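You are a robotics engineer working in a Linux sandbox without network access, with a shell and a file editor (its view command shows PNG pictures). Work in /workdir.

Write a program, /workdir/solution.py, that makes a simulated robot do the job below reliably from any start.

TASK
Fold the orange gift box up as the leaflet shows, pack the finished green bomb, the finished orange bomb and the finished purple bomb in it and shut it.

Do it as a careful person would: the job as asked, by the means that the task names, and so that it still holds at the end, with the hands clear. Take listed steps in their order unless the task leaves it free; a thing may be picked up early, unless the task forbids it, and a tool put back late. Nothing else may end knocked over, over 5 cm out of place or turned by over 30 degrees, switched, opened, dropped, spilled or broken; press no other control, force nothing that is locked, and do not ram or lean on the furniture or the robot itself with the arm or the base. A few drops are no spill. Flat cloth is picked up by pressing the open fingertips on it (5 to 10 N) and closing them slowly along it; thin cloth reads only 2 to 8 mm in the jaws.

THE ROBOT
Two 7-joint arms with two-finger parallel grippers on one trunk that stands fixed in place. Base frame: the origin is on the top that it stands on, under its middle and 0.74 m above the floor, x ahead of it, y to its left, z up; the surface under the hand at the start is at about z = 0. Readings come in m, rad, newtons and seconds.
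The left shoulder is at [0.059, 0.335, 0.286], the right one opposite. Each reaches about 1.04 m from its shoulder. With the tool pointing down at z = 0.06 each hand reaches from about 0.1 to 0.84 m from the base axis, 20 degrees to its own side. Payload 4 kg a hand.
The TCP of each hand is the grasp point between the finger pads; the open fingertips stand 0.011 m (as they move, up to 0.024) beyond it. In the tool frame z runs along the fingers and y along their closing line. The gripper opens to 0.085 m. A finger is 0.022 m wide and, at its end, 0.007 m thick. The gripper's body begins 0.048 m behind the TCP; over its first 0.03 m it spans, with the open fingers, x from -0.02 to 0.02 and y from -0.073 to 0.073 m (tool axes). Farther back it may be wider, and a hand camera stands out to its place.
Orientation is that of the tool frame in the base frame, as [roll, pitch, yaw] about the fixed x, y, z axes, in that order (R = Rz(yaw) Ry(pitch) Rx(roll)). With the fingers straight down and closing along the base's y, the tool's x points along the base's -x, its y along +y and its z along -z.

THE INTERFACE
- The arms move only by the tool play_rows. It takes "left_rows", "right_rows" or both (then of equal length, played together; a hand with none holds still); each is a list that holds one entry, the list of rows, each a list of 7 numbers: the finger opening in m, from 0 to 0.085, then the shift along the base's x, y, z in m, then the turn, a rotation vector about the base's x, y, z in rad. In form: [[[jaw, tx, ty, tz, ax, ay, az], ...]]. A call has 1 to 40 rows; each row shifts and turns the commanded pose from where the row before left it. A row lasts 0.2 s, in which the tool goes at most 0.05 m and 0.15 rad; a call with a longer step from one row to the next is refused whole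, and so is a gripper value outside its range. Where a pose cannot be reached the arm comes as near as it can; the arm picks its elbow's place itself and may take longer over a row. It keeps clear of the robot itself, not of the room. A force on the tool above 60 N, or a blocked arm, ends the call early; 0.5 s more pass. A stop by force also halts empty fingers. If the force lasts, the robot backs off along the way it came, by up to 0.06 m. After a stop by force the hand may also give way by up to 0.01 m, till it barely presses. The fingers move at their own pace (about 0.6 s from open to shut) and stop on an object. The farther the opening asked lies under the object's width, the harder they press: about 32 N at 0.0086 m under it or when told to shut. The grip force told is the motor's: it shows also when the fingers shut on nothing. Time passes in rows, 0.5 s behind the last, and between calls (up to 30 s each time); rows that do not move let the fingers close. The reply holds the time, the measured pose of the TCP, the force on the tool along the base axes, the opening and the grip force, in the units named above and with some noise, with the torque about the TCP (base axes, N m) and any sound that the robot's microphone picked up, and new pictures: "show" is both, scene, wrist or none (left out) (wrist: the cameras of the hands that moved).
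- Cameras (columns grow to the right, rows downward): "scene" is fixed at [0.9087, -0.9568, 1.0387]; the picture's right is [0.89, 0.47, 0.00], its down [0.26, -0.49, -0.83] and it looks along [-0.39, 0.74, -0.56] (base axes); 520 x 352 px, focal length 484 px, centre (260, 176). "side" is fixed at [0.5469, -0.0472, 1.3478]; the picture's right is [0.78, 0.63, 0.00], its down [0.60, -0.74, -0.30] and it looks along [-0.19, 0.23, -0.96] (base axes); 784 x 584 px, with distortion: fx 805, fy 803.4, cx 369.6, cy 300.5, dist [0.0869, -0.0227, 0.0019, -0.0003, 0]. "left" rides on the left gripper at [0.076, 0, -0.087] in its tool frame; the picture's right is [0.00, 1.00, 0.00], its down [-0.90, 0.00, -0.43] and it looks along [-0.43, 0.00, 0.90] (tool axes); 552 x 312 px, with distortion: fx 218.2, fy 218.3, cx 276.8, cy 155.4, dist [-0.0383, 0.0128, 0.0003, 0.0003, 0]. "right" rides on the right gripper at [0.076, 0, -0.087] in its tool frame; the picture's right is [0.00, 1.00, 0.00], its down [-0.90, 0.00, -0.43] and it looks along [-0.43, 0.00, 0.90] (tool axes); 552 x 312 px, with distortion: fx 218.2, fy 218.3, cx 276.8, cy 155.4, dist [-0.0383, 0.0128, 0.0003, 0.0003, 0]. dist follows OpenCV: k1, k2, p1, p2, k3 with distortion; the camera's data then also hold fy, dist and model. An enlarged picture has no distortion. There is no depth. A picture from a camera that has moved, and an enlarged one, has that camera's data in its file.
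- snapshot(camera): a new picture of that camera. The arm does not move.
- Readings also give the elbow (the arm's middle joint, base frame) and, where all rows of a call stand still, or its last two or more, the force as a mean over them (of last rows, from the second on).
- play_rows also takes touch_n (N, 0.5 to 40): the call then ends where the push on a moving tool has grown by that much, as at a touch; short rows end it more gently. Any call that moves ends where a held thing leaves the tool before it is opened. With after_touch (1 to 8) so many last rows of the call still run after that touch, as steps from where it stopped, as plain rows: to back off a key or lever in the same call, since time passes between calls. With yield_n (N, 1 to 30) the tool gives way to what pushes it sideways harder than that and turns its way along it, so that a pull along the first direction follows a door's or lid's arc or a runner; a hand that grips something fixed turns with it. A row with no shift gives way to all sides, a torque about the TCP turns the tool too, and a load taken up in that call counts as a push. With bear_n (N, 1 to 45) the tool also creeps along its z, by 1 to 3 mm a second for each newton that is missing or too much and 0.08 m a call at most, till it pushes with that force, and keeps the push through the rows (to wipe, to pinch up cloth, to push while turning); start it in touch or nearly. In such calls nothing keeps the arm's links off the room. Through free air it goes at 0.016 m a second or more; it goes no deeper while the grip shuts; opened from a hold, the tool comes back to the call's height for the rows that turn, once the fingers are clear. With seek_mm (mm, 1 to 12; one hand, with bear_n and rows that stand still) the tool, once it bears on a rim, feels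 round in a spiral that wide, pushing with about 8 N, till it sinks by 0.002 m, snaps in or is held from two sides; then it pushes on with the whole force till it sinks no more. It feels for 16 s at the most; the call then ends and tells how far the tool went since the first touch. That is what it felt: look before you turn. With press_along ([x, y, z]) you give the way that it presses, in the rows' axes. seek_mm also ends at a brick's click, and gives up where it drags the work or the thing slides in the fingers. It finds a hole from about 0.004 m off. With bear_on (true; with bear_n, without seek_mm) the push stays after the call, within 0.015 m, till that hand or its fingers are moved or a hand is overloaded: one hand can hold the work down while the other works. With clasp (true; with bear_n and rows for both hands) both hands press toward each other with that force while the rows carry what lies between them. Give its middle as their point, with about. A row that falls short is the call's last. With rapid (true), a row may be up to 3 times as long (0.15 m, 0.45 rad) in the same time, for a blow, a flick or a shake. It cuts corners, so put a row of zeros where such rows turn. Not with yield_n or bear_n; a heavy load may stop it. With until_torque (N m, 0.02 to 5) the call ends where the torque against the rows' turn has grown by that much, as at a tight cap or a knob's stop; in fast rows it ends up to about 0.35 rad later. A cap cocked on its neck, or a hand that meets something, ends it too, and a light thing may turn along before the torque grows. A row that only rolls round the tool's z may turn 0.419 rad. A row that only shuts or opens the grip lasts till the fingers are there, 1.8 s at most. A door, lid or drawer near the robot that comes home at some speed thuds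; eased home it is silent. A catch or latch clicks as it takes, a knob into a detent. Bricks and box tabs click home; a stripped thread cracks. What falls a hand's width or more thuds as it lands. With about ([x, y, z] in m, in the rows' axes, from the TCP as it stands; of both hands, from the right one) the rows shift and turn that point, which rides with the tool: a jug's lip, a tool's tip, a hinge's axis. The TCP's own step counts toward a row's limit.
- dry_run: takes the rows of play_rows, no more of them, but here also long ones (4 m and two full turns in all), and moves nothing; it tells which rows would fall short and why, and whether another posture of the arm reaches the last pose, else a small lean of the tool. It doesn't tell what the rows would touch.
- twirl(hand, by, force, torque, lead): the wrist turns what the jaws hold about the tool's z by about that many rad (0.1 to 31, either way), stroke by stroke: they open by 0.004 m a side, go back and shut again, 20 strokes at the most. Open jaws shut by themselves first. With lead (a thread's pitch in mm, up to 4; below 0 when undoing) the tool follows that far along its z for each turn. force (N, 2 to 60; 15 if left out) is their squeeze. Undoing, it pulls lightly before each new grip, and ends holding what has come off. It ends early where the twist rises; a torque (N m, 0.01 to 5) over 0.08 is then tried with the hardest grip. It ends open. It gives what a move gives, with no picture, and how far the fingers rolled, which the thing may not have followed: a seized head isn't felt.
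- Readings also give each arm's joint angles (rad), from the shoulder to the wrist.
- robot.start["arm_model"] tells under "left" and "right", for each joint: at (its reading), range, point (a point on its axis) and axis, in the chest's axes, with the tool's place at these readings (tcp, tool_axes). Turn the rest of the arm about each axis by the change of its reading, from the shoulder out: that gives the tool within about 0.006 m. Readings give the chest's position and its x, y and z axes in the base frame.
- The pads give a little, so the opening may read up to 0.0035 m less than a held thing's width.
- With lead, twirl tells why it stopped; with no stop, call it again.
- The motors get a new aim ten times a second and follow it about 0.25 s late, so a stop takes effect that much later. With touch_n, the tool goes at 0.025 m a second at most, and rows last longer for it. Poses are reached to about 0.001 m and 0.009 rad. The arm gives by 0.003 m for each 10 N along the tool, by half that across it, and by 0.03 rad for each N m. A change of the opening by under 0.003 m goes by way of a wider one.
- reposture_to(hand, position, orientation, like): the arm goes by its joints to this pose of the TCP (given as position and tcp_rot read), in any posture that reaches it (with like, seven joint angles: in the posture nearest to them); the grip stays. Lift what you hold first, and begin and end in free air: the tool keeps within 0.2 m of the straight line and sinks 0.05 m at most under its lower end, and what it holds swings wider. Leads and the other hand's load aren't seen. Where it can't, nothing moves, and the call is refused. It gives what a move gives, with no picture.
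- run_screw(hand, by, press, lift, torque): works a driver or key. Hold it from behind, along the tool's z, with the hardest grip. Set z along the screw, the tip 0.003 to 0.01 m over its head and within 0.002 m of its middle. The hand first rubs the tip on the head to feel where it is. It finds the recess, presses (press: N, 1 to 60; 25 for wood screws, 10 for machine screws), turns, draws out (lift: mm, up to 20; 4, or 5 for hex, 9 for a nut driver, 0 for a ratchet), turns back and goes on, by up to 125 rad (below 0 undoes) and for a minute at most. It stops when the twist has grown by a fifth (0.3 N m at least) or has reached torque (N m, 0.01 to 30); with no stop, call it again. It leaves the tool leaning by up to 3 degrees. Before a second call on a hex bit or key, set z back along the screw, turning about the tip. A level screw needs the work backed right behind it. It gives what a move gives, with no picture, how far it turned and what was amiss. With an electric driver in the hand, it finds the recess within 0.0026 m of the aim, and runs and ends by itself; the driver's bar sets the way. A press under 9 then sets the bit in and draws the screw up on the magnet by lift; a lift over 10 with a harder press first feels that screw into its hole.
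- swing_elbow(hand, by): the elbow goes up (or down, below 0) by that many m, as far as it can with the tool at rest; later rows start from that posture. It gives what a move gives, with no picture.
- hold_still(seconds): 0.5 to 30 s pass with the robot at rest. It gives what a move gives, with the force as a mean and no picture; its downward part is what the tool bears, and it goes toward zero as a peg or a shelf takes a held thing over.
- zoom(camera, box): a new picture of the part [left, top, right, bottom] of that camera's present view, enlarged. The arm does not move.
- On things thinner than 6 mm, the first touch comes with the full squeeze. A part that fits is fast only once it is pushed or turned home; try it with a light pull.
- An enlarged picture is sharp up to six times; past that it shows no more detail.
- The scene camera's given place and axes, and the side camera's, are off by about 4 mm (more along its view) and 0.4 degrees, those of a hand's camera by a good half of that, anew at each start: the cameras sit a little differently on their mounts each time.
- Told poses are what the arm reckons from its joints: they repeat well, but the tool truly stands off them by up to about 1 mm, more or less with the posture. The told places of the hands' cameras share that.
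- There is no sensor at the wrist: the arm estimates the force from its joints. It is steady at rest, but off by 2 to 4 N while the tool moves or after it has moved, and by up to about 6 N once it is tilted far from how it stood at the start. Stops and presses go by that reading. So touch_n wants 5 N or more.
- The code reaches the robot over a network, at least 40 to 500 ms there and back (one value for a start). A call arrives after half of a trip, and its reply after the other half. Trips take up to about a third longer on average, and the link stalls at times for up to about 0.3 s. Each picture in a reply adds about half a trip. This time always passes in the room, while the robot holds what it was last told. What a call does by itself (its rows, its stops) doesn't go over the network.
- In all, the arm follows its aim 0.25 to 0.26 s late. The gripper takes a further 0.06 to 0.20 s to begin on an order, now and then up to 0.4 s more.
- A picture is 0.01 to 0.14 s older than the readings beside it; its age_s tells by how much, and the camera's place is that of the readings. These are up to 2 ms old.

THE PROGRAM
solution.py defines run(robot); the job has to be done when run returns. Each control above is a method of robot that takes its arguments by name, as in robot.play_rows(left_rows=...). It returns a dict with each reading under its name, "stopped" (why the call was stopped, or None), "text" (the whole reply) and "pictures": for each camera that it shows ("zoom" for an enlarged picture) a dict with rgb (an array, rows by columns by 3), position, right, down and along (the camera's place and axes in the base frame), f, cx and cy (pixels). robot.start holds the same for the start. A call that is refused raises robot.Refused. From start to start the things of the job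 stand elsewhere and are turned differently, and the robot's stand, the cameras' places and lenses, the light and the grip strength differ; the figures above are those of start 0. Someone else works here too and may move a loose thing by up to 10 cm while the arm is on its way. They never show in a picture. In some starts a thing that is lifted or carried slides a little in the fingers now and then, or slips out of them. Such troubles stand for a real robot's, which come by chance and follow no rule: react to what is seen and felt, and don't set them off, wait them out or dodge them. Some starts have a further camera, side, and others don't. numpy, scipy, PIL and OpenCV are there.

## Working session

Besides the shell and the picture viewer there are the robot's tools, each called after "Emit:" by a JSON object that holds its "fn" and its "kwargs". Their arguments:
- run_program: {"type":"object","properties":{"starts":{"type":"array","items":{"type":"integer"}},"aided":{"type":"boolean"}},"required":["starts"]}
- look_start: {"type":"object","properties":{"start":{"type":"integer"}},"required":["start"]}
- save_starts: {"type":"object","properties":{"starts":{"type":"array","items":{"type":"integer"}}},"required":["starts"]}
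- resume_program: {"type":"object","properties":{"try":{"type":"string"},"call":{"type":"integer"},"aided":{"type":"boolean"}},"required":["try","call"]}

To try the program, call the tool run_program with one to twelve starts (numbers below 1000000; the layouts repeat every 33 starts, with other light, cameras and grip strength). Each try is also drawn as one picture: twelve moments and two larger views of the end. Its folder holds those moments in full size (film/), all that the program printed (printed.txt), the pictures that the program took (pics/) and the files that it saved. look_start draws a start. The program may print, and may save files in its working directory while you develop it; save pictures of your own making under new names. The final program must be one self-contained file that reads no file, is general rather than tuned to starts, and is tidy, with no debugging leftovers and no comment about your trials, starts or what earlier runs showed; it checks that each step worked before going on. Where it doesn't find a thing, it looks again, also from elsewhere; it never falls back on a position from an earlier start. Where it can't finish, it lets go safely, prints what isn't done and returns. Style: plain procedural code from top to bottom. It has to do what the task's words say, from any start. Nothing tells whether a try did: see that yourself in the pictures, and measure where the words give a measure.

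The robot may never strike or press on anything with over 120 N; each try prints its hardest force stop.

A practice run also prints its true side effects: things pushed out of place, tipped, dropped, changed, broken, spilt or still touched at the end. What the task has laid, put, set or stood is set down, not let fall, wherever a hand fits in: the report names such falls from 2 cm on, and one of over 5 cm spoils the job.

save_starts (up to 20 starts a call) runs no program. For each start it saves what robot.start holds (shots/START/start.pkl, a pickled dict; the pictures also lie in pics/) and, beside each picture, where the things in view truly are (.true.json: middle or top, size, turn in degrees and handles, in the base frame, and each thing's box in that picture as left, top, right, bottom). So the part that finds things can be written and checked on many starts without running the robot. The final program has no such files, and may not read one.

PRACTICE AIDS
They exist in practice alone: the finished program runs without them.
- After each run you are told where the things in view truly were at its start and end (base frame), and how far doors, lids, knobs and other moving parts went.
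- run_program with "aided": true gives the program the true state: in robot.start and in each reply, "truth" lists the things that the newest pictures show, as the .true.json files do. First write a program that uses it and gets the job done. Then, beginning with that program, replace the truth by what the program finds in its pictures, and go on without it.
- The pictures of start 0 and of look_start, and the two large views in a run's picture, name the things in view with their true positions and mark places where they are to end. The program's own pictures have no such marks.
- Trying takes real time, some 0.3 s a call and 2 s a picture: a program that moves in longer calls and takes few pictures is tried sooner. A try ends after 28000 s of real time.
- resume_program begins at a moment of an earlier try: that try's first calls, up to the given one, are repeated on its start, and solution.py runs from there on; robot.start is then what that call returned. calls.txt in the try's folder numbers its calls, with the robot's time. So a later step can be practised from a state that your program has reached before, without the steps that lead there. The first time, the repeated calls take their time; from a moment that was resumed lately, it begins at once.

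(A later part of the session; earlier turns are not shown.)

```bash
cd /workdir && cat src/d_place.py
```

```text
# ---------------------------------------------------------------- where to work
# A `room` is a function that tells, for many poses of the box, how far some steps stay from all limits (-inf once it is under `least`).

# Balls that cover a hand: x, y and the distance behind the fingertips in the tool frame, and the radius.
HAND_BALLS = np.array([[0, 0, 8, 13], [0, 0, 45, 28], [0, 42, 78, 24], [0, -42, 78, 24], [0, 0, 130, 45], [80, 0, 122, 24],
                       [55, 25, 172, 30], [55, -25, 172, 30], [0, 0, 230, 45], [0, 0, 333, 50]], float)


def hand_balls(tcp, axes):
    return tcp[..., None, :] + (HAND_BALLS[:, :3] * [1, 1, -1] + [0, 0, 24]) @ axes.T


def rehearse(steps):
    """The poses, in the box's frame, that each side's hand takes in these steps, those taken together, and the spots that are pressed on."""
    kept = S.box, S.aim, S.holder
    S.box, S.aim, S.rehearsal = (0, 0, 90), dict(S.aim), []
    for step, *arguments in steps:
        step(*arguments)
    poses, pairs = {side: [] for side in SIDES}, []
    for key in S.rehearsal:
        for side in SIDES:
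            if key.get(arm(side)):
                place, axes = to_box(key[arm(side)][0]), turn(z=-90) @ key[arm(side)][1]
                for before, was in poses[side][-1:]:
                    swing = Rotation.from_matrix(axes @ was.T).as_rotvec(degrees=True)
                    if 50 < np.linalg.norm(place - before) and np.linalg.norm(swing) < 60:
                        poses[side].append(((place + before) / 2, turn(*swing / 2) @ was))
                poses[side].append((place, axes))
        if all(poses.values()):
            pairs.append([poses[side][-1] for side in SIDES])
    pressed = [to_box(key['pressed']) for key in S.rehearsal if 'pressed' in key]
    (S.box, S.aim, S.holder), S.rehearsal = kept, None
    return poses, pairs, pressed


def thinned(rows, size):
    """One of the rows for each cell of that size."""
    return rows[np.unique(np.round(rows / size), axis=0, return_index=True)[1]]


def dot(a, b):
    return (a * b).sum(-1, keepdims=True)


def elbow_for(hand, wrist):
    """Where the elbow is when it is up."""
    length = np.linalg.norm(wrist - SHOULDER[hand], axis=-1, keepdims=True)
    out = (wrist - SHOULDER[hand]) / length
    up = [0, 0, 1] - out * out[..., 2:]
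    run = np.clip((UPPER_ARM ** 2 - FOREARM ** 2 + length ** 2) / (2 * length), -UPPER_ARM, UPPER_ARM)
    return SHOULDER[hand] + run * out + up * np.sqrt((UPPER_ARM ** 2 - run ** 2) / (dot(up, up) + 1e-9))


def reach_margin(hand, tcp, fingers, camera):
    """How far, in mm or quarter degrees, an arm with its elbow up is from the trunk and from the limits of its elbow and wrist."""
    wrist = tcp - WRIST_BACK * fingers
    shoulder, out = SHOULDER[hand][:2], (wrist - SHOULDER[hand])[..., :2]
    from_trunk = np.linalg.norm(shoulder + out * np.clip(-dot(shoulder, out) / (dot(out, out) + 1), 0, 1), axis=-1, keepdims=True)
    length, forearm = np.linalg.norm(wrist - SHOULDER[hand], axis=-1, keepdims=True), (wrist - elbow_for(hand, wrist)) / FOREARM
    bend = np.degrees(np.arccos(np.clip(dot(forearm, fingers), -1, 1)))
    roll = np.degrees(np.arccos(np.clip(dot(forearm, camera) / (sin(bend) + 1e-6), -1, 1)))
    ahead = np.maximum(wrist[..., :1] + 20, out[..., 1:] * np.sign(shoulder[1]))
    from_other = np.linalg.norm((wrist - SHOULDER[other(hand)])[..., :2], axis=-1, keepdims=True)
    return np.min([from_trunk - 70, from_other - 170, ahead, length - 250, 720 - length, 4 * (112 - bend), 4 * (bend - 8), 4 * (168 - roll)], 0)[..., 0]


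def clearance(x, y, z, radius, obstacles):
    """How far balls stay from the obstacles; heights are known better and count more."""
    return np.min([np.maximum(on_map(distance, x, y) - radius, 3 * (z - height - radius)) for distance, height in obstacles], 0).min(-1)


def hand_room(hand, tcp, axes, obstacles):
    """How much room a hand and its arm have at these places of the TCP."""
    return np.minimum(clearance(*np.moveaxis(hand_balls(tcp, axes), -1, 0), HAND_BALLS[:, 3], obstacles),
                      reach_margin(hand, tcp, axes[:, 2], axes[:, 0]))


def card_points(shapes):
    """Points along the card's edges, for each of these sets of crease angles."""
    return thinned(np.concatenate([along_outline(outline, 25)[0] for angles in shapes for outline in folded(angles).values()]), 20)


def card_room(boxes, card):
    """How far the card stays from other things; lying flat it passes under the robot."""
    room = clearance(*placed_at(card, boxes), card[:, 2], 5, S.things)
    raised = card[card[:, 2] > 10]
    return np.minimum(room, clearance(*placed_at(raised, boxes), raised[:, 2], -5, ROBOT_PARTS)) if len(raised) else room


def table_room(boxes, card, pressed=()):
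    """How far the floor, the spots that are pressed on and, with some to spare, the card's middle lie from the table's edge."""
    support = np.array([[90, 25, 0], [-90, 25, 0], [90, -25, 0], [-90, -25, 0], *pressed, card.mean(0)])
    return (on_map(S.table, *placed_at(support, boxes)) - np.r_[np.full(len(support) - 1, 5), 42]).min(-1)


def ball_room(boxes, balls):
    return clearance(*placed_at(balls, boxes), balls[:, 2], balls[:, 3], S.things + ROBOT_PARTS)


def as_row(pose):
    """A pose as nine numbers of like weight: its TCP, the way of its fingers and the way to its camera."""
    return [*pose[0], *(300 * pose[1][:, 2]), *(100 * pose[1][:, 0])]


def from_rows(rows, boxes):
    """The TCPs, fingers and cameras of such rows in the base frame, for many poses of the box."""
    return [np.stack(np.broadcast_arrays(*placed_at(part, boxes * [shift, shift, 1]), part[:, 2]), -1)
            for part, shift in ((rows[:, :3], 1), (rows[:, 3:6] / 300, 0), (rows[:, 6:9] / 100, 0))]


def arm_room(boxes, rows, side, hand):
    """The reach of the given hand, or else of the hand on that side of the box."""
    room = np.zeros(len(boxes))
    for name in HANDS:
        mine = np.full(len(boxes), name == hand) if hand else (side * sin(boxes[:, 2]) > 0) == (name == 'left')
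        room[mine] = reach_margin(name, *from_rows(rows, boxes[mine])).min(-1)
    return room


def arms_apart(boxes, pairs):
    """How far each arm stays from the other arm and its hand, and the box from a turn at which the hands would change sides."""
    ends, chains = [np.stack(from_rows(rows, boxes)) for rows in (pairs[:, :9], pairs[:, 9:])], []
    for hand, (mine, others) in zip(HANDS, (ends, ends[::-1])):
        tcp, fingers, _ = np.where(sin(boxes[:, 2, None, None]) > 0, mine, others)
        wrist = tcp - WRIST_BACK * fingers
        elbow = elbow_for(hand, wrist)
        chains.append([(SHOULDER[hand] + elbow) / 2, elbow, (elbow + wrist) / 2, wrist, (2 * wrist + tcp) / 3])
    gaps = [np.linalg.norm(a - b, axis=-1).min(-1) for i, a in enumerate(chains[0]) for j, b in enumerate(chains[1]) if min(i, j) < 3]
    return np.minimum(np.min(gaps, 0) - 130, 200 * abs(sin(boxes[:, 2])) - 10)


def room_within(limits):
    def room(boxes, least=-np.inf):
        margin = np.min([np.full(len(boxes), 99.)] + [apart(boxes, place) - 15 for place in S.too_tight], 0)
        for limit, *arguments in limits:
            for part in np.array_split(np.flatnonzero(margin >= least), len(boxes) // 3000 + 1):
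                margin[part] = np.minimum(margin[part], limit(boxes[part], *arguments))
        return np.where(margin < least, -np.inf, margin)
    return room


def room_for(steps, shapes, hand=None):
    """The room of these steps, in which the card takes these shapes; with `hand`, that hand does them alone."""
    poses, pairs, pressed = rehearse(steps)
    limits = [(table_room, card_points(shapes[:1]), pressed), (card_room, card_points(shapes))]
    for side in filter(poses.get, SIDES):
        balls = np.concatenate([np.c_[hand_balls(*pose), HAND_BALLS[:, 3]] for pose in poses[side]])
        limits += [(arm_room, thinned(np.array([as_row(pose) for pose in poses[side]]), 40), side, hand), (ball_room, thinned(balls, 20))]
    if pairs:
        limits += [(arms_apart, thinned(np.array([as_row(a) + as_row(b) for a, b in pairs]), 70))]
    return room_within(limits)


def any_of(rooms):
    return lambda boxes, least=-np.inf: np.max([room(boxes, least) for room in rooms], 0)


def all_of(rooms):
    return lambda boxes, least=-np.inf: room_within([(room, least) for room in rooms])(boxes, least)


def roomiest(rooms):
    """The key of the first room that is ample where the box now is, else of the largest."""
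    return max(rooms, key=lambda key: min(rooms[key](S.box[None])[0], 25))


def lattice(*ranges):
    return np.stack(np.meshgrid(*ranges, indexing='ij'), -1).reshape(-1, len(ranges)).astype(float)


def offset(a, b):
    """The step from the pose b of the box to a."""
    step = np.array(a, float) - b
    step[..., 2] = wrap(step[..., 2])
    return step


def apart(a, b):
    """How far two poses of the box lie apart, as its outer parts feel it."""
    return np.linalg.norm(offset(a, b) * [1, 1, 2.6], axis=-1)


def best_place(room, effort=lambda boxes: 0):
    """The best pose of the box and the room that it leaves: the best few of a coarse grid are each improved on ever finer ones."""
    def ranked(boxes, least):
        margin = room(boxes, least)
        order = np.argsort(0.07 * abs(wrap(boxes[:, 2] - 90)) + 0.015 * apart(boxes, S.box) + effort(boxes) - np.minimum(margin, 24))
        return boxes[order], margin[order]

    places = lattice(range(115, 520, 15), range(-360, 361, 20), range(-175, 180, 10))
    for least in (-12, -40, -150):
        boxes, margin = ranked(places, least)
        if margin[0] > -np.inf:
            break
    seeds, boxes = [], boxes[margin > -np.inf]
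    while len(boxes) and len(seeds) < 16:
        seeds.append(boxes[0])
        boxes = boxes[apart(boxes, boxes[0]) > 25 + 8 * len(seeds)]
    around = lattice(range(-10, 11, 5), range(-12, 13, 6), range(-6, 7, 3))
    boxes, margin = ranked((np.array(seeds)[:, None] + around).reshape(-1, 3), least)
    boxes, margin = ranked(boxes[0] + around / 2, least)
    return boxes[0], margin[0]


# ---------------------------------------------------------------- moving the box

def park(hand):
    """Take a hand out of the other's way."""
    travel({hand: world_pose([330, 1.55 * SHOULDER[hand][1], 300], pointing_down(0))})


def make_pushes():
    """Pushes on the flat blank's edges: the panel, the spot, the way into the card, and the blank's move after each stretch."""
    middle, radius, stretches = np.array([0., 48., 0.]), 168., np.array([0, 8, 16, 28, 44, 62, 82, 105, 130])
    pushes = []
    for side in SIDES:
        for panel, X, Y, inward in (
                ('front', 30, -119, 90), ('front', 80, -119, 90), (('ear', side, -1), 151.5, -84, 180), (('ear', side, 1), 151.5, 84, 180),
                (('inner', side), 188, -49, 90), (('inner', side), 228, -47, 90), (('inner', side), 188, 49, -90),
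                (('inner', side), 228, 47, -90), (('inner', side), 248.5, -28, 180), (('inner', side), 248.5, 28, 180),
                (('wing', side), 158, 179, 180), (('wing', side), 135, 201, -110), ('tuck', 94, 245, 180), ('tuck', 45, 282, -90)):
            spot, normal = np.array([side * X, Y, 0.]), np.array([side * cos(inward), sin(inward), 0.])
            for slant in (-12, 0, 12):
                way = turn(z=slant) @ normal
                spin = np.cross(spot - middle, way)[2] / radius ** 2
                moves = [[*(middle + t * np.sinc(spin * t / 2 / np.pi) * turn(z=np.degrees(spin * t / 2)) @ way
                            - turn(z=np.degrees(spin * t)) @ middle)[:2], np.degrees(spin * t)]
                         for t in stretches / np.hypot(1, spin * radius)]
                pushes.append((panel, spot, normal, moves))
    return pushes


def composed(boxes, moves):
    """Poses of the box after moves given in its own frame."""
    c, s = cos(boxes[..., 2]), sin(boxes[..., 2])
    return boxes + np.stack(np.broadcast_arrays(c * moves[..., 0] - s * moves[..., 1], s * moves[..., 0] + c * moves[..., 1], moves[..., 2]), -1)


def tabulated(function):
    """A quick stand-in for a function of the box's pose."""
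    table = np.stack([function(lattice(range(40, 581, 15), range(-450, 451, 15), [yaw])).reshape(37, 61) for yaw in range(-180, 181, 6)], -1)
    return lambda boxes: ndimage.map_coordinates(table, np.moveaxis((offset(boxes, 0) - [40, -450, -180]) / [15, 15, 6], -1, 0), order=1, cval=-99)


def cell_of(boxes, centre):
    """The poses' cells in a grid that is finest around the centre."""
    steps = offset(boxes, centre) * [1, 1, 2.6]
    return np.int32(np.clip(np.rint(np.sign(steps) * np.sqrt(abs(steps) / 1.5)), -20, 20) + 20) @ [41 * 41, 41, 1]


def push_search():
    """A function that searches all series of pushes. It yields, push by push, the poses newly reached (one for each cell around a centre),
    the nearest first, and the first push of the series to that one: the hand, its axes, the spot, the way in and the blank's poses."""
    shape, card = folded(S.angles), card_points([S.angles])
    spots, normals, moves = map(np.array, zip(*[push[1:] for push in make_pushes() if shape[push[0]][:, 2].max() < 4]))
    clear = tabulated(lambda boxes: np.minimum(card_room(boxes, card), table_room(boxes, card) + 8))
    ground, ways = np.stack([MAP_X, MAP_Y, 0 * MAP_X], -1), [(hand, pointing_down(yaw)) for yaw in (0, 90, -90) for hand in HANDS]
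    finger_rooms = np.stack([np.min([hand_room(hand, ground + [0, 0, 24], axes, S.things + ROBOT_PARTS), S.table - 6,
                                     reach_margin(hand, ground + [0, 0, 160], axes[:, 2], axes[:, 0])], 0) for hand, axes in ways], -1)
    finger_rooms = np.minimum(finger_rooms, 30 + 10 * np.array([axes[0, 0] for _, axes in ways]))
    for hand, place in S.out_of_reach:
        finger_rooms[disc(*place[:2], 50) < 0, HANDS.index(hand)::2] = -1

    def search(centre):
        beam, firsts, seen, least = S.box[None], None, [], min(clear(S.box[None])[0] - 2, 8)
        while len(beam):
            boxes = composed(beam[:, None, None], moves)
            tips = composed(boxes, (spots - 14 * normals)[:, None])
            rooms = np.minimum.accumulate(on_map(finger_rooms, tips[..., 0], tips[..., 1]), 2)
            free = np.logical_and.accumulate(clear(boxes) > least, -1) & (rooms.max(-1) > 8)
            free[..., 0] = False
            found = np.argwhere(free)[np.argsort(apart(boxes[free], centre))]
            cells, index = np.unique(cell_of(boxes[tuple(found.T)], centre), return_index=True)
            found = found[np.sort(index[~np.isin(cells, seen)])]
            firsts = [firsts[i] if firsts else (*ways[rooms[i, j, k].argmax()], spots[j], normals[j], boxes[i, j, :k + 1]) for i, j, k in found]
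            beam, seen = boxes[tuple(found.T)], np.union1d(seen, cells)
            if firsts:
                yield beam, firsts[0]
    return search


def plan_push(search, goal):
    """The first of a few pushes that bring the blank nearest to the goal."""
    best = apart(S.box, goal), None
    for count, (boxes, first) in enumerate(search(goal), 1):
        best = min(best, (apart(boxes[0], goal) + 5 * count, first), key=lambda plan: plan[0])
        if best[0] < 5 * count + 8:
            break
    return best[1]


def push_blank(hand, axes, spot, normal, boxes):
    def finger(box, off=0., z=-1.):
        way = turn(z=box[2]) @ normal
        return world_pose(to_world(spot, box) - way * (off + abs(way @ axes) @ [11, 7, 0]) + [0, 0, z], axes)

    hover = max(card_points([S.angles])[:, 2].max() + 30, 130)
    park(other(hand))
    try:
        travel({hand: finger(boxes[0], 6, hover)})
        move(hand, [finger(boxes[0], 6, 25), (finger(boxes[0], 6), 4)] + [finger(box) for box in boxes] + [finger(boxes[-1], 4)], step=7)
    except Failed:
        S.out_of_reach.append((hand, measured(hand)[0]))
        raise
    move(hand, [finger(boxes[-1], 4, hover)])
    S.box = boxes[-1]
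    dbg('pushed to %s' % S.box, hand)


def push_into(room, slack):
    """Push the blank, with a look after each push, to the best place that pushes can reach."""
    search, pushes = push_search(), np.full(41 ** 3, 100)
    for count, (boxes, _) in enumerate(search(S.box), 1):
        pushes[cell_of(boxes, S.box)] = count
    goal, margin = best_place(room, lambda boxes: 0.7 * pushes[cell_of(boxes, S.box)])
    dbg('room %.0f, %.0f at %s' % (room(S.box[None])[0], margin, goal))
    for count in range(40):
        push = room(S.box[None])[0] < min(margin, 20) - slack - count / 4 and plan_push(search, goal)
        if not push:
            break
        push_blank(*push)
        look_from_above()


def on_front_wall(side, yaw, Z=45, gap=0, box=None):
    box = S.box if box is None else box
    return world_pose(to_world([side * 30, -51, Z], box), pointing_down(box[2] + yaw), gap)


def reach_front_wall(side, yaw):
    move(arm(side), [on_front_wall(side, yaw, 200), on_front_wall(side, yaw)])


def plan_carry(goal):
    """The grip and the box's poses for the first stretch of a way to the goal, straight or by one stop, on which all has room."""
    def stretches(starts, ends):
        ways = starts[..., None, :] + np.linspace(0, 1, 13)[:, None] * offset(ends, starts)[..., None, :]
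        margins = np.array([room(ways[:, 1:].reshape(-1, 3), -30).reshape(len(ways), -1).min(1) for room in rooms])
        return ways, margins.argmax(0), margins.max(0)

    grips = [(hand, side, yaw) for hand in HANDS for side in SIDES for yaw in (0, 180)]
    rooms = [room_for([(reach_front_wall, side, yaw)], [S.angles], hand) for hand, side, yaw in grips]
    stops = goal[None]
    if stretches(S.box, stops)[2][0] < 5:
        stops = np.r_[stops, lattice(range(130, 520, 25), range(-360, 361, 30), range(-180, 180, 15))]
        stops = stops[(any_of(rooms)(stops, 5) > 0) | (apart(stops, goal) == 0)]
    ways, best, margins = stretches(S.box, stops)
    choice = np.argmax(np.min([margins, stretches(stops, goal)[2]], 0).clip(-99, 10) - 0.01 * (apart(stops, S.box) + apart(stops, goal)))
    return *grips[best[choice]], ways[choice]


def carry(hand, side, yaw, way):
    """Slide the box along a way, holding it by its front wall."""
    park(other(hand))
    travel({hand: on_front_wall(side, yaw, 200, 30)})
    move(hand, [on_front_wall(side, yaw, 45, 30), (on_front_wall(side, yaw), 6)])
    move(hand, [on_front_wall(side, yaw, 47, 0, box) for box in way[::2]] + [on_front_wall(side, yaw, 45, 0, way[-1])], step=12)
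    S.box = way[-1]
    move(hand, [(on_front_wall(side, yaw, 45, 30), 4), on_front_wall(side, yaw, 200, 30)])
    dbg('carried to %s' % S.box, hand)


def carry_into(room, slack):
    goal, margin = best_place(room)
    dbg('room %.0f, %.0f at %s' % (room(S.box[None])[0], margin, goal))
    for _ in range(4):
        if room(S.box[None])[0] < min(margin, 20) - slack and apart(S.box, goal) > 5:
            carry(*plan_carry(goal))
            look_from_above()


def make_room(room, slack=5):
    """Push or carry the box until the coming steps have room, bring the hands to its sides and look at it."""
    if room(S.box[None])[0] < 10:
        (carry_into if angle('front') > 70 else push_into)(room, slack)
    if room(S.box[None])[0] < -35:
        raise Failed('there is no room for the next step')
    travel({arm(side): ready(side) for side in SIDES})
    look()
```

```bash
cd /workdir && cat src/f_shut.py src/g_main.py src/dev.py watch.py
```

```text
# ---------------------------------------------------------------- shutting
# The hand of `side` works on the lid, while a fingertip of the other hand backs the box.

def backstop(side, X, Y):
    return at(-side, X, Y, 44, lean=62, fwd=-11, x=11)


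def way_behind(side):
    return [shifted(backstop(side, 135, 68), dz=110), backstop(side, 130, 68), backstop(side, 66, 68)]


def on_tuck(lid, tuck, s):
    """Y and Z of the spot on the tuck's outer face that lies s from its crease."""
    a = lid + tuck
    return np.array([53 - 98.9 * sin(lid) - s * sin(a) + 1.25 * cos(a), 69.45 + 98.9 * cos(lid) + s * cos(a) + 1.25 * sin(a)])


def bend_lid(side, lid0, tuck0):
    """Bring the lid forward and the tuck in with one fingertip, on the tuck's end and then on its face, and hold them so."""
    def finger(a):
        tuck = np.interp(a, [lid0 + tuck0, max(lid0 + tuck0 + 10, 60), 90, 140], [tuck0, 75, 93, 121])
        fwd = np.interp(a, [40, 110, 160], [-28, 0, 8])
        s, x = (63, 10) if a - fwd < 90 else (42, -11)
        return at(side, -50, *on_tuck(a - tuck, tuck, s), lean=5, fwd=fwd, x=x)

    hand, stopper, first, way = arm(side), arm(-side), lid0 + tuck0, way_behind(side)
    play([{hand: at(side, 200, -40, 260), stopper: way[0]}, {hand: at(side, -50, -10, 270, lean=5), stopper: way[1]}])
    move(hand, [shifted(finger(first - 12), dz=40)] + [(finger(first - a), 2) for a in (12, 8, 4, 0)]
         + [finger(a) for a in np.arange(first + 3, 101, 3)])
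    dbg('upright', hand)
    play([{stopper: way[2]}, {stopper: backstop(side, 66, 53), 'rows': 5}] + [{hand: finger(a)} for a in range(102, 167, 3)] + [{'rows': 30}])
    dbg('bent', hand)
    move(hand, [(at(side, -50, -85, 110, lean=5), 10), at(side, -45, -90, 180, lean=5), at(side, 100, -80, 220, lean=8)])
    play([{stopper: pose} for pose in way[::-1]] + [{hand: ready(side), stopper: ready(-side)}])


def shut_lid(side, yaw, lid0, tuck0):
    """With the open hand astride the lid's edge, the front finger guides the tuck inside the front wall and the rear one presses the lid home."""
    def astride(front, rear):
        span = np.subtract(rear, front)
        return at(side, -35, *(front + span / 2), yaw, lean=3, fwd=angle_of(*span), gap=np.hypot(*span))

    def guiding(lid, tuck, s, gap=84):
        fwd = np.interp(lid + tuck, [90, 170, 187], [-10, 12, 20])
        return astride(on_tuck(lid, tuck, s), on_tuck(lid, tuck, s) + gap * np.array([cos(fwd), sin(fwd)]))

    def on_lid(lid):
        return np.array([51 - 43 * sin(lid) + 1.25 * cos(lid), 69.45 + 43 * cos(lid) + 1.25 * sin(lid)])

    hand, stopper, way, entry = arm(side), arm(-side), way_behind(side), min(max(lid0, 48), 62)
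    start = guiding(min(lid0, 62) - 4, tuck0 - 10, 45)
    play([{hand: at(side, 100, -40, 240, yaw, gap=84), stopper: way[0]}, {hand: shifted(start, dz=220 - start[0][2]), stopper: way[1]},
          {stopper: way[2]}, {stopper: backstop(side, 66, 53), 'rows': 5}, {hand: start}])
    move(hand, [guiding(min(lid0, 62) * (1 - t * t) + entry * t * t, tuck0 + (121 - tuck0) * t, 45 - 9 * t) for t in np.linspace(0, 1, 22)])
    dbg('entry', hand)
    move(hand, [guiding(lid, 121, 36, 84 - 30 * t) for t, lid in zip(np.linspace(0, 1, 10), np.linspace(entry, 65, 10))])
    dbg('inside', hand)
    move(hand, [(astride([-62, 77], on_lid(68)), 8)])
    dbg('handed over', hand)
    move(hand, [(astride([-68, 72], on_lid(84)), 6), (astride([-68, 64], on_lid(96)), 6)])
    dbg('home', hand)
    move(hand, [(astride([-51, 63], on_lid(96)), 6), (astride([-51, 63], on_lid(96)), 40)])
    dbg('held', hand)
    move(hand, [(astride([-64, 64], on_lid(96)), 4), (astride([-64, 85], [8, 85]), 8), astride([-64, 160], [8, 160])])
    play([{stopper: pose} for pose in way[::-1]] + [{hand: ready(side), stopper: ready(-side)}])


# ---------------------------------------------------------------- the job

def held(hold, steps, hoped):
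    """Hold the box down, see where exactly it lies, do the steps, let go and see whether the creases have come to the hoped angles."""
    before = S.box
    hold[0](*hold[1:])
    S.hoped = {'floor': 0} if angle('floor') > 4 else {}
    look([other(S.holder[0])])
    if apart(before, S.box) > 11:
        raise Failed('the box is no longer where it was')
    S.hoped = hoped
    for step, *arguments in steps:
        step(*arguments)
    let_go()
    look()


def withdraw():
    """Draw the hands back and up: first the working one, opened a little, then the one that holds the box down."""
    holder, S.holder = S.holder and S.holder[0], None
    for hand in sorted(HANDS, key=lambda hand: hand == holder):
        for away in (lambda pose: pose, lambda pose: backed(pose, 70 * (pose[0][2] < 200)), high, high):
            sync(hand)
            try:
                move(hand, [(away(shifted(S.aim[hand], gap=min(measured(hand)[2] + 4 * (hand != holder), 85))), 3)], step=15, roughly=True)
            except Failed as why:
                dbg_log('withdraw', hand, why)
                continue
    go_home()


def until(done, what, attempt, tries=4):
    """Repeat an attempt, which is told its number, until its result is seen. Places where an arm fell short are shunned meanwhile."""
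    for number in range(tries):
        if done():
            break
        try:
            attempt(number)
        except Failed as why:
            print(f'Trouble in {what}: {why}')
            dbg('FAILED %s: %s' % (what, why))
            S.too_tight += [S.box] * ('reach' in str(why))
            withdraw()
            look_from_above()
        dbg('== ' + what)
    S.too_tight = []
    if not done():
        raise Failed(what)


def ears(sides, ends, to):
    return {('ear', side, end): to for side in sides for end in ends}


def on_both_sides(rooms, work):
    """Do some work on one side of the box and on the other, first where there is more room."""
    first = roomiest(rooms)
    work(first)
    work(-first)


def raise_walls():
    """Crease the front and the back wall and stand them up, each from the side that has more room."""
    creasing = {(side, camera): room_for([(hold_back_wall, side), (crease_front_wall, side, camera, 6), (crease_back_wall, side, camera)],
                                         [{}, {'floor': 25, 'back': 25, 'front': 30}]) for camera in (1, -1) for side in SIDES}
    holds = (175, 25, 0), (175, 38, 30), (215, 25, 30), (215, 38, 0), (215, 38, -45)
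    ways = [(1, 1, hold) for hold in holds[:2]] + [(-1, 1, holds[0])] + [(-1, -1, hold) for hold in holds[1:]]
    back = {(hold, side, side * wing, camera): room_for([(hold_side_flap, side, *hold), (stand_back_wall, side, side * wing, camera),
                                                         (fold_back_wall, side, side * wing, camera, 159)],
                                                        [{'back': 25}, {'back': 60}, {'back': 155, 'lid': -10}])
            for wing, camera, hold in ways for side in SIDES}
    front = {(hold, side, camera): room_for([(hold_side_flap, side, *hold), (fold_front_wall, side, camera, 158)], [{'back': 90}])
             for hold in holds for camera in (1, -1) for side in SIDES}

    def side_for(stages, slack=14):
        make_room(all_of([room_for([], [S.angles])] + [any_of(rooms.values()) for rooms in stages]), slack)
        return roomiest(stages[0])

    def front_crease(number):
        side, camera = side_for([creasing, back], 5)
        dbg('front crease %d %d' % (side, camera))
        held((hold_back_wall, side), [(crease_front_wall, side, camera, 6 + 1.5 * number)], {'front': 19})

    def back_crease(number):
        side, camera = side_for([creasing, back])
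        held((hold_back_wall, side), [(crease_back_wall, side, camera)], {'front': 22, 'back': 23, 'floor': 23})

    def back_wall(number):
        hold, side, *way = side_for([back])
        steps = [(stand_back_wall, side, *way)] * int(angle('back') < 50) + [(fold_back_wall, side, *way, 158 + 2 * number)]
        dbg('back wall %s %s %s' % (hold, side, way))
        held((hold_side_flap, side, *hold), steps, {'back': 92, 'lid': 0, **ears(SIDES, [1], -22)})

    def front_wall(number):
        S.angles['floor'] = 0
        hold, side, camera = side_for([front], 8)
        dbg('front wall %s %d %d' % (hold, side, camera))
        held((hold_side_flap, side, *hold), [(fold_front_wall, side, camera, 157 + 2 * number)], {'front': 89, **ears(SIDES, [-1], -13)})

    until(lambda: angle('front') > 9, 'creasing the front wall', front_crease, 6)
    until(lambda: angle('back') > 11, 'creasing the back wall', back_crease)
    until(lambda: angle('back') > 86.5, 'standing the back wall up', back_wall)
    until(lambda: angle('front') > 82, 'standing the front wall up', front_wall)


def turn_ears_in():
    def room(side):
        return room_for([(hold_floor, side), (fold_ears, side, {1: 165, -1: 165})], [S.angles])

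    def work(side):
        def open_ends():
            return [end for end in (1, -1) if angle(('ear', side, end)) < 78]

        def attempt(number):
            make_room(room(side))
            held((hold_floor, side), [(fold_ears, side, {end: 165 + 3 * number for end in open_ends()})],
                 {'front': 84, 'back': 83, **ears([side], (1, -1), 93)})

        until(lambda: not open_ends(), 'turning the ears in', attempt)

    on_both_sides({side: room(side) for side in SIDES}, work)


def side_wall_room(side):
    return room_for([(hold_floor, side, 36, 16, 4), (crease_side, side, 7), (square_front_wall, side), (square_back_wall, side, 88),
                     (roll_side, side, False), (seat_tab, side)], [S.angles, {**S.angles, ('outer', side): 50}])


def make_side_wall(side):
    """Crease a side flap, set the front and back wall upright for it, and roll it over the ears until it is locked."""
    hold, room, outer, top, inner = (hold_floor, side, 36, 16, 4), side_wall_room(side), ('outer', side), ('top', side), ('inner', side)
    wall, aims, seatings = {outer: 90, top: 84, inner: 95}, [], []

    def crease(number):
        make_room(room)
        held(hold, [(crease_side, side, 7 + 1.5 * number)], {outer: 12, top: 3, inner: 3})

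    def walls_square():
        return angle('front') > 85.5 and abs(angle('back') - 88.7) < 2.6

    def square(number):
        make_room(room, 14)
        aims.append(np.clip(aims[-1] + 88.7 - angle('back') if number else 88.5 + 0.4 * max(76 - angle('back'), 0), 81, 95))
        held(hold, [(square_front_wall, side)] * int(angle('front') < 87) + [(square_back_wall, side, aims[-1])], {'front': 89, 'back': 89})

    def standing():
        return angle(outer) > 80 and angle(top) + angle(inner) > 150

    def roll(number):
        for count in range(3):
            if not standing() and (not walls_square() or number + count == 0 and angle(('outer', -side)) < 80):
                square(count)
        make_room(room, 14)
        seatings.append(standing())
        held(hold, [(straddle_side, side) if standing() else (roll_side, side, angle(top) + angle(inner) > 60), (seat_tab, side)], wall)

    until(lambda: folded(S.angles)[inner][:, 2].max() > 22, 'creasing a side flap', crease, 5)
    until(lambda: standing() and (S.clicked or sum(seatings) > 1), 'rolling a side wall', roll, 5)
    S.angles.update(wall)


def turn_wings_in():
    def room(side):
        return room_for([(hold_floor, side, 22, 50), (fold_wing, side, 171)], [S.angles])

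    def work(side):
        def attempt(number):
            make_room(room(side))
            held((hold_floor, side, 22, 50), [(fold_wing, side, 171 + 2 * number)], {('wing', side): 100})

        until(lambda: angle(('wing', side)) > 80, 'turning a wing in', attempt)

    on_both_sides({side: room(side) for side in SIDES}, work)


def bend_tuck():
    def attempt(number):
        rooms = {side: room_for([(hold_floor, side, 22, 50), (crease_tuck, side)], [S.angles, {**S.angles, 'lid': -58}]) for side in SIDES}
        make_room(any_of(rooms.values()))
        side = roomiest(rooms)
        held((hold_floor, side, 22, 50), [(crease_tuck, side)], {'back': 87, 'lid': -24, 'tuck': 45})

    until(lambda: angle('tuck') > 28, 'creasing the tuck', attempt, 3)


def shutting_rooms():
    return {(side, yaw): room_for([(bend_lid, side, -28, 45), (shut_lid, side, yaw, 25, 68)], [S.angles]) for yaw in (0, 180) for side in SIDES}


def pack_bombs():
    """Pack the bombs, if possible at a place where the box can also be shut."""
    for colour, place in (('green', 1), ('orange', -1), ('purple', 0)):
        def attempt(number):
            if number:
                find_again(colour)
            if not in_box(S.bombs[colour]):
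                room = packing_room()
                both = all_of([room, any_of(shutting_rooms().values())])
                make_room(both if len(S.bombs) == 3 and best_place(both)[1] > 12 else room)
            pack(colour, place)

        until(lambda: colour not in S.bombs, f'packing the {colour} bomb', attempt, 7)


def shut_box():
    def lid():
        return angle('lid') + angle('back') - 90

    def side_for(slack):
        make_room(any_of(rooms.values()), slack)
        return roomiest(rooms)

    def bend(number):
        side, _ = side_for(8)
        S.hoped = {'back': 90, 'lid': 28, 'tuck': 68}
        bend_lid(side, lid(), angle('tuck'))
        look()

    def shut(number):
        until(lambda: lid() > 8 and angle('tuck') > 55, 'bending the lid forward', bend, 3)
        side, yaw = side_for(14)
        S.hoped = {'lid': 90, 'tuck': 88}
        dbg('shut %d %d' % (side, yaw))
        shut_lid(side, yaw, lid(), angle('tuck'))
        look()

    rooms = shutting_rooms()
    until(lambda: lid() > 83, 'shutting the lid', shut)


def run(robot):
    begin(robot)
    try:
        go_home()
        survey()
        raise_walls()
        turn_ears_in()
        on_both_sides({side: side_wall_room(side) for side in SIDES}, make_side_wall)
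        turn_wings_in()
        bend_tuck()
        pack_bombs()
        shut_box()
        print('The box is folded, packed and shut.')
    except Failed as why:
        print('Not done:', why, 'and all that follows it.')
        withdraw()
    dbg_end()
# ---- development only
import builtins
np.set_printoptions(precision=1,suppress=True,linewidth=200)
_log=open('log.txt','w'); T={}; ONLY=[]; CAM={}
def log(*a): builtins.print(*a,file=_log); _log.flush()
def dbg_note(r):
    for l in (r.get('text') or '').split('\n'):
        if 'click' in l or 'thud' in l or 'crack' in l: log('  SOUND',l[:200])
    t=r.get('truth')
    if t:
        if isinstance(t,dict): t=t.get('things',t)
        for x in t: T[x['name'].replace('orange gift box ','')]=x
    return r
def dbg_stop(why):
    if ('changed by' not in why and ('held thing' not in why or S.bombs and A().get('TF',0)>30)) or 'other arm' in why: log('  STOP',why[:200], [l for l in S.last['text'].split('\n') if 'short' in l][0][:300] if 'reach' in why else '')
def A(): return {''.join(w[0] for w in k.split()).upper():v['now'] for k,v in T.items() if 'now' in v and (not ONLY or ''.join(w[0] for w in k.split()).upper() in ONLY)}
def brief():
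    if 'orange gift box' not in T: return ''
    b=T['orange gift box']
    return f"[{b['centre'][0]*1000:.0f} {b['centre'][1]*1000:.0f} {b['yaw']:.0f}"+(f" t{b['tilt']}" if b['tilt'] else '')+'] '+' '.join(f'{k}={v:.0f}' for k,v in sorted(A().items()) if abs(v)>1.5)
def dbg(t,h=None,q=False):
    if S.rehearsal is not None: return
    s=''
    if h:
        s=f"{h[0]} {tip(h).round(0)} F{force(h).round(0)} g{measured(h)[2]:.0f}".replace('. ',' ').replace('.]',']')
        if q: s+=' q'+str(np.degrees(S.last[h+'_joint angles']).round().astype(int))
    log(t,' '.join(s.split()),brief())
def true_box():
    t=T['orange gift box']; S.box=np.array([t['centre'][0]*1000,t['centre'][1]*1000,t['yaw']],float)
def dbg_all():
    r=dbg_note(S.robot.snapshot(camera='side')); CAM['side']=r['pictures']['side']
def dbg_look(X=0,Y=0,Z=60,half=200,cam='scene'):
    if cam not in CAM: CAM[cam]=(S.robot.start.get('pictures') or {}).get(cam) or S.robot.snapshot(camera=cam)['pictures'][cam]
    c=CAM[cam]; P=to_world([X,Y,Z])/1000-c['position']; z=P@c['along']
    u=c['cx']+c['f']*(P@c['right'])/z; v=c['cy']+c['f']*(P@c['down'])/z
    H,W=c['rgb'].shape[:2]; a=half/1000*c['f']/z; b=a*H/W
    dbg_note(S.robot.zoom(camera=cam,box=[int(max(0,u-a)),int(max(0,v-b)),int(min(W,u+a)),int(min(H,v+b))]))
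def dbg_view(*a,**k): pass
def dbg_save(n): pass
LOCAL=False
def dbg_quiet():
    if not LOCAL: S.robot.zoom(camera='left',box=[270,0,280,6])
# ---- development: compares what is seen with the truth, records pictures
import pickle
TNAMES={'front':'front wall','back':'back wall','lid':'lid','tuck':'tuck flap'}
for _s,_n in((1,'right'),(-1,'left')):
    TNAMES.update({('ear',_s,1):_n+' back ear',('ear',_s,-1):_n+' front ear',('wing',_s):_n+' lid wing',('outer',_s):_n+' outer wall',('top',_s):_n+' wall top',('inner',_s):_n+' inner wall'})
SHOTS=[]
def short(n): return n[:2].upper() if isinstance(n,str) else n[0][0].upper()+''.join('+' if k>0 else '-' for k in n[1:])
def true_state():
    if 'orange gift box' not in T: return None
    t=T['orange gift box']
    return dict(box=np.array([t['centre'][0]*1000,t['centre'][1]*1000,t['yaw']],float),tilt=t['tilt'],angles={k:T[n]['now'] for k,n in TNAMES.items() if n in T},
        bombs={c:1000*np.array(T[f'finished {c} bomb']['centre']) for c in('green','orange','purple') if f'finished {c} bomb' in T})
def dbg_log(*a): log(' ',*a)
def dbg_snap(r): return dbg_note(r)
def dbg_shot(hand,shot):
    p=dict(shot); p['rgb']=cv2.imencode('.png',np.asarray(p['rgb']))[1]
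    with open('shots.pkl','ab') as f: pickle.dump(dict(hand=hand,pic=p,last={k:v for k,v in S.last.items() if k not in('pictures','truth')},truth=true_state(),
        box=S.box,angles=dict(S.angles),hoped=dict(S.hoped),mounts=dict(S.mounts),bombs=dict(S.bombs),holder=bool(S.holder)),f)
    SHOTS.append(hand)
def dbg_seen(tag,met,hoped=()):
    t=true_state(); s=f'  #{len(SHOTS)} {tag} {met:.2f} t={S.last["clock"]:.0f}'
    if t:
        e=S.box-t['box']-[*(turn(z=t['box'][2])@[0,-51*(1-cos(t['tilt'])),0])[:2],0]; e[2]=wrap(e[2]); ta={**t['angles'],'floor':t['tilt']}
        s+=f' err{e} '+' '.join('%s=%.0f/%.0f'%(short(k),angle(k),ta.get(k,np.nan)) for k in hoped)
    else: s+=f' {S.box} '+' '.join('%s=%.0f'%(short(k),angle(k)) for k in hoped)
    if tag=='survey': s+=str([np.r_[m[:3],10*m[3:]] for m in S.mounts.values()]).replace('array','')
    log(s)
def dbg_bomb(colour,centre,fit):
    t=true_state(); log(f'  #{len(SHOTS)} bomb {colour} {fit:.2f}',centre,'err',centre-t['bombs'][colour] if t and centre is not None and colour in t['bombs'] else '')
def dbg_end():
    dbg('end'); t=true_state(); log('clock',S.last['clock'],t and {c:to_box(p,t['box']).round() for c,p in t['bombs'].items()})
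    if S.box is not None: dbg_look(0,0,50,170); dbg_quiet()
```

```bash
cd /workdir && cat vb2.py vb.py exa.py sh.py; cat mock2.py; ls runs | tail -20
```

```text
from vb import *
import sys
def seek_top(views, colour, near, rim=0.2, R=25.):
    tilts = np.r_[[[0, 0]], lattice((62, 110, 150), range(0, 360, 10))]
    tops = np.c_[sin(tilts[:, 0]) * cos(tilts[:, 1]), sin(tilts[:, 0]) * sin(tilts[:, 1]), cos(tilts[:, 0])]
    centres, spots = near + lattice(range(-16, 17, 2), range(-16, 17, 2), [0]), lattice(*[np.linspace(-1.25, 1.25, 26)] * 2)
    both, either = 0, 1
    for view in views:
        ray = (near - view.place) / np.linalg.norm(near - view.place)
        right = np.cross(view.axes[:, 1], ray)
        right /= np.linalg.norm(right)
        across, depth = spots @ [right, np.cross(ray, right)], 1 - (spots ** 2).sum(1, keepdims=True)
        expected = np.float32((depth > 0) & ((across - np.sqrt(abs(depth)) * ray) @ tops.T > -rim))
        image, (u, v, distance) = np.float32(bomb_pixels(view, colour)), project(view, near)
        found = np.argwhere(image > 0)[:, ::-1]
        found = found[np.hypot(*(found - [u, v]).T) < 38 * view.f / distance]
        if len(found) > 20:
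            cv2.fillConvexPoly(image, cv2.convexHull(np.int32(found)), 1)
        seen = pixel(image, *project(view, centres[:, None] + R * across)[:2])
        both, either = both + np.float32(seen > 0) @ expected, either + (seen > 0).sum(1, keepdims=True) + np.float32(seen < 0) @ expected
    fits = both / either
    i, j = np.unravel_index(fits[:, 1:].argmax(), fits[:, 1:].shape)
    return centres[i], tilts[j + 1], fits[:, 1:].max(), fits[:, 0].max()
if __name__=='__main__':
  rim=float(sys.argv[1]); R_=float(sys.argv[2]); UP=[]
  for run in ['061_start%d'%s for s in(100,101,109,118,122)]+['062_start%d'%s for s in(101,103,106,109,114,122)]:
    R=shots(run); lay=int(run[9:])%33
    for i in range(len(R)-1):
        r,q=R[i:i+2]
        if (r['hand'],q['hand'])!=HANDS or r['last']['left_position'][2]<.39 or r['last']['right_position'][2]<.39 or not r['bombs']: continue
        if run<'062' and (r['angles'].get('tuck',0)<25 or i>130 and '100' in run): continue
        V=[view_of(r,lay),view_of(q,lay)]
        for c,P in q['truth']['bombs'].items():
            if P[2]<0 or c not in r['bombs'] or in_box(P): continue
            mid=(V[0].place+V[1].place)/2
            if np.linalg.norm((mid-P)[:2])>330: continue
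            near,fit=seek_bomb(V,c,P)
            if near is None: print(run,i,c,'none',P); continue
            cen,t,f1,f0=seek_top(V,c,near,rim,R_); z=round(P[2])
            if z in(38,26) and np.linalg.norm(near-P)<15: UP.append((f1-f0,f0,fit,run[4:],i,c))
            else: print(run,i,c[:3],P,'ring %.2f'%fit,near-P,cen-P,t,'tip %.2f up %.2f'%(f1,f0))
  print(len(UP)); [print('UP %.2f %.2f %.2f'%u[:3],*u[3:]) for u in sorted(UP)[::-1][:8]]
from sh import *; from world import *
G=loadG(); globals().update({k:v for k,v in G.items() if not k.startswith('__')})
np.set_printoptions(precision=1,suppress=True,linewidth=220)
G['dbg_snap']=lambda r:r; G['dbg_shot']=lambda *a:None
def view_of(r,layout):
    if getattr(S,'lay',None)!=layout: setup(G,layout); S.lay=layout; S.board=S.things[1][0]; S.leaflet=disc(0,0,-1000)
    S.last=r['last']; S.box=r['box']; S.angles=r['angles']; S.mounts=r['mounts']
    S.robot=SimpleNamespace(snapshot=lambda camera:{'pictures':{camera:r['pic']}})
    return take_view(r['hand'])
def bomb_top(views,colour,near,rim=0.27):
    tilts=np.r_[[[0,0]],lattice((62,85,110,135),range(0,360,10))]
    tops=np.c_[sin(tilts[:,0])*cos(tilts[:,1]),sin(tilts[:,0])*sin(tilts[:,1]),cos(tilts[:,0])]
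    centres,spots,total=near+lattice(range(-8,9),range(-8,9),(0,3)),lattice(*[np.linspace(-1.25,1.25,26)]*2),0
    for view in views:
        ray=(near-view.place)/np.linalg.norm(near-view.place)
        right=np.cross(view.axes[:,1],ray); right/=np.linalg.norm(right)
        across=spots@[right,np.cross(ray,right)]
        depth=1-(spots**2).sum(1,keepdims=True)
        expected=np.where(depth>0,np.clip(((across-np.sqrt(abs(depth))*ray)@tops.T+rim)/0.1,-1,1),-1)
        image=np.float32(bomb_pixels(view,colour))
        u,v,d=project(view,near)
        found=np.argwhere(image>0)[:,::-1]; found=found[np.hypot(*(found-[u,v]).T)<1.35*BOMB_RADIUS*view.f/d]
        if len(found)>20: cv2.fillConvexPoly(image,cv2.convexHull(np.int32(found)),1)
        total=total+pixel(image,*project(view,centres[:,None]+BOMB_RADIUS*across)[:2])@expected/314/len(views)
    i,j=np.unravel_index(total[:,1:].argmax(),total[:,1:].shape)
    return centres[i],tilts[j+1],total[:,1:].max()-total[:,0].max(),total.max()
if __name__=='__main__':
  for st in (100,101,103,109,114,117,118,122):
    R=shots(f'061_start{st}'); lay=st%33
    for i,r in enumerate(R):
        if r['angles'].get('tuck',0)<25 or not r['truth']: continue
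        for c,P in r['truth']['bombs'].items():
            if c not in r['bombs']: continue
            tcp=1000*np.array(r['last'][r['hand']+'_position'])
            if np.linalg.norm((tcp-P)[:2])<30 and 50<tcp[2]-P[2]<200:
                v=view_of(r,lay); near,fit=seek_bomb([v],c,P)
                if near is None: continue
                cen,t,gain,best=bomb_top([v],c,near)
                print(st,i,c[:3],'h%.0f'%(tcp[2]-P[2]),'TIP' if P[2]<30 else '   ',cen-P,t,'gain %.3f best %.2f'%(gain,best))
def run(robot):
    begin(robot); go_home(); survey()
    for n,colour in enumerate(('green','orange','purple')):
        try:
            c=S.bombs[colour]; hand,fwd,axes=choose_grip(colour,0); park(other(hand))
            def zoomed(tag):
                t=T[f'finished {colour} bomb']; log(tag,colour,{k:v for k,v in t.items() if k not in('name','box')})
                P=np.array(t['centre']); s=S.robot.snapshot(camera=hand)['pictures'][hand]; d=P-s['position']; z=d@s['along']; u=s['cx']+s['f']*(d@s['right'])/z; v=s['cy']+s['f']*(d@s['down'])/z; a=s['f']*.07/z
                try: dbg_note(S.robot.zoom(camera=hand,box=[int(max(u-a,0)),int(max(v-a*.565,0)),int(min(u+a,552)),int(min(v+a*.565,312))]))
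                except Exception as e: log('zoom',e)
            def ring(tag):
                c=S.bombs[colour]; out=angle_of(*(c-SHOULDER[hand])[:2])
                for yaw in (-110,0,110):
                    ax=pointing_down(out+yaw); move(hand,[high(S.aim[hand]),(np.r_[c[:2],290]+110*ax[:,0],ax,85)],roughly=True); take_view(hand); log('RING',tag,colour,len(SHOTS)-1)
                    if yaw==0: zoomed(tag)
            travel({hand:around_bomb(c+[0,0,245],axes,72)})
            if n==0: ring('up')
            g=pick_up(colour,hand,axes)
            tilt=turn(*(axes[:,1]*(25,-30,40)[n]))@axes
            move(hand,[(S.aim[hand][0],tilt,g[2])]); move(hand,[(shifted(S.aim[hand],gap=60),4)]); wait(3); withdraw()
            find_again(colour); ring('fell')
        except Failed as why:
            log('FAILED',why); withdraw()
import pickle,numpy as np,cv2
def shots(run):
    f=open(f'/workdir/runs/{run}/shots.pkl','rb'); R=[]
    while True:
        try: r=pickle.load(f)
        except EOFError: return R
        r['pic']['rgb']=cv2.imdecode(r['pic']['rgb'],1); R.append(r)
"""kinematic test of the whole flow on true layouts with noisy pushes: mock2.py N..."""
import sys,time,world,glob
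src=open('mock.py').read()
exec(open('solution.py').read())
exec(src[src.index('class Mock'):src.index('def dbg_look')])
def dbg_look(*a): pass
rng=np.random.default_rng(int(__import__('os').environ.get('SEED',0))); OUT=[]; WORST={}; STAGE=['']
def log(*a): OUT.append(' '.join(' '.join(map(str,a)).split()))
def survey():
    keep=S.last,dict(S.aim); world.setup(globals(),N); S.last,S.aim=keep
    S.board=S.things[1][0]; S.leaflet=S.things[2][0] if len(S.things)>2 else disc(0,0,-1000); S.angles={}; S.hoped={}; note_things()
def follow(v,reach=0): S.angles={**S.angles,**S.hoped}; S.hoped={}; return True
def seek_bomb(v,c,near): return near,(0 if in_box(near) else .7)
def take_view(h): pass
_pb=push_blank
def push_blank(hand,axes,spot,normal,boxes):
    _pb(hand,axes,spot,normal,boxes); d=offset(boxes[-1],boxes[0]); L=apart(boxes[-1],boxes[0])
    S.box=boxes[0]+d*[*[1-abs(rng.normal(0,.1))]*2,1.05-abs(rng.normal(0,.2))]+rng.normal(0,1,3)*[1,1,.3]*(1+.04*L)
    c=card_room(S.box[None],card_points([S.angles]))[0]
    if c<-3: log('  TOUCH %.0f'%c)
_rows=Mock.play_rows
def rows(s,**k):
    if S.table is not None:
      for h in HANDS:
        p,ax=s.p[h][0].copy(),s.p[h][1]
        for r in (k.get(h+'_rows') or [[]])[0]:
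            p=p+r[1:4]; ax=Rotation.from_rotvec(r[4:]).as_matrix()@ax
            m=reach_margin(h,1000*p,ax[:,2],ax[:,0]); b=hand_balls(1000*p,ax); c=clearance(*b.T,HAND_BALLS[:,3],[t for t in S.things if t[1]>100]+ROBOT_PARTS)
            f=sys._getframe(1); names=[]
            while f: names.append(f.f_code.co_name); f=f.f_back
            who='<'.join([n for n in names if n not in('call','play','move','touch')][:2])
            for tag,v in(('reach',m),('hit',c)):
                if v<WORST.get((tag,who),(0,))[0]: WORST[tag,who]=round(float(v)),h[0],(1000*p).round()
    return _rows(s,**k)
Mock.play_rows=rows
for N in map(int,sys.argv[1:]):
    OUT.clear(); WORST.clear(); S.table=None; t=time.time(); print('==== layout',N,end=' '); run(Mock())
    s=''
    for l in OUT:
        if l.startswith('room'): s+='\n  '+l.replace('. ',' ').replace('.]',']')+' '
        elif l.startswith('pushed'): s+='p'+(l[9:].split(']')[0].replace('. ',' ')+']' if __import__('os').environ.get('V') else '')
        elif l.startswith('carried'): s+='c'
        elif l.startswith('=='): s+=' '+l.split()[1][:5]+'-'+l.split()[-2][:4]
        elif 'TOUCH' in l or 'FAILED' in l or l.startswith(("grip","back wall")): s+=' ('+l+')'
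    print(s[1:]); print('  cpu %.0f clock %.0f'%(time.time()-t,S.last['clock']),*['\n  ! %s %s %s'%(*k,v) for k,v in WORST.items()],flush=True)
060_start93
060_start97
061_start100
061_start101
061_start103
061_start106
061_start109
061_start113
061_start114
061_start117
061_start118
061_start122
061_start127
061_start130
062_start101
062_start103
062_start106
062_start109
062_start114
062_start122
```

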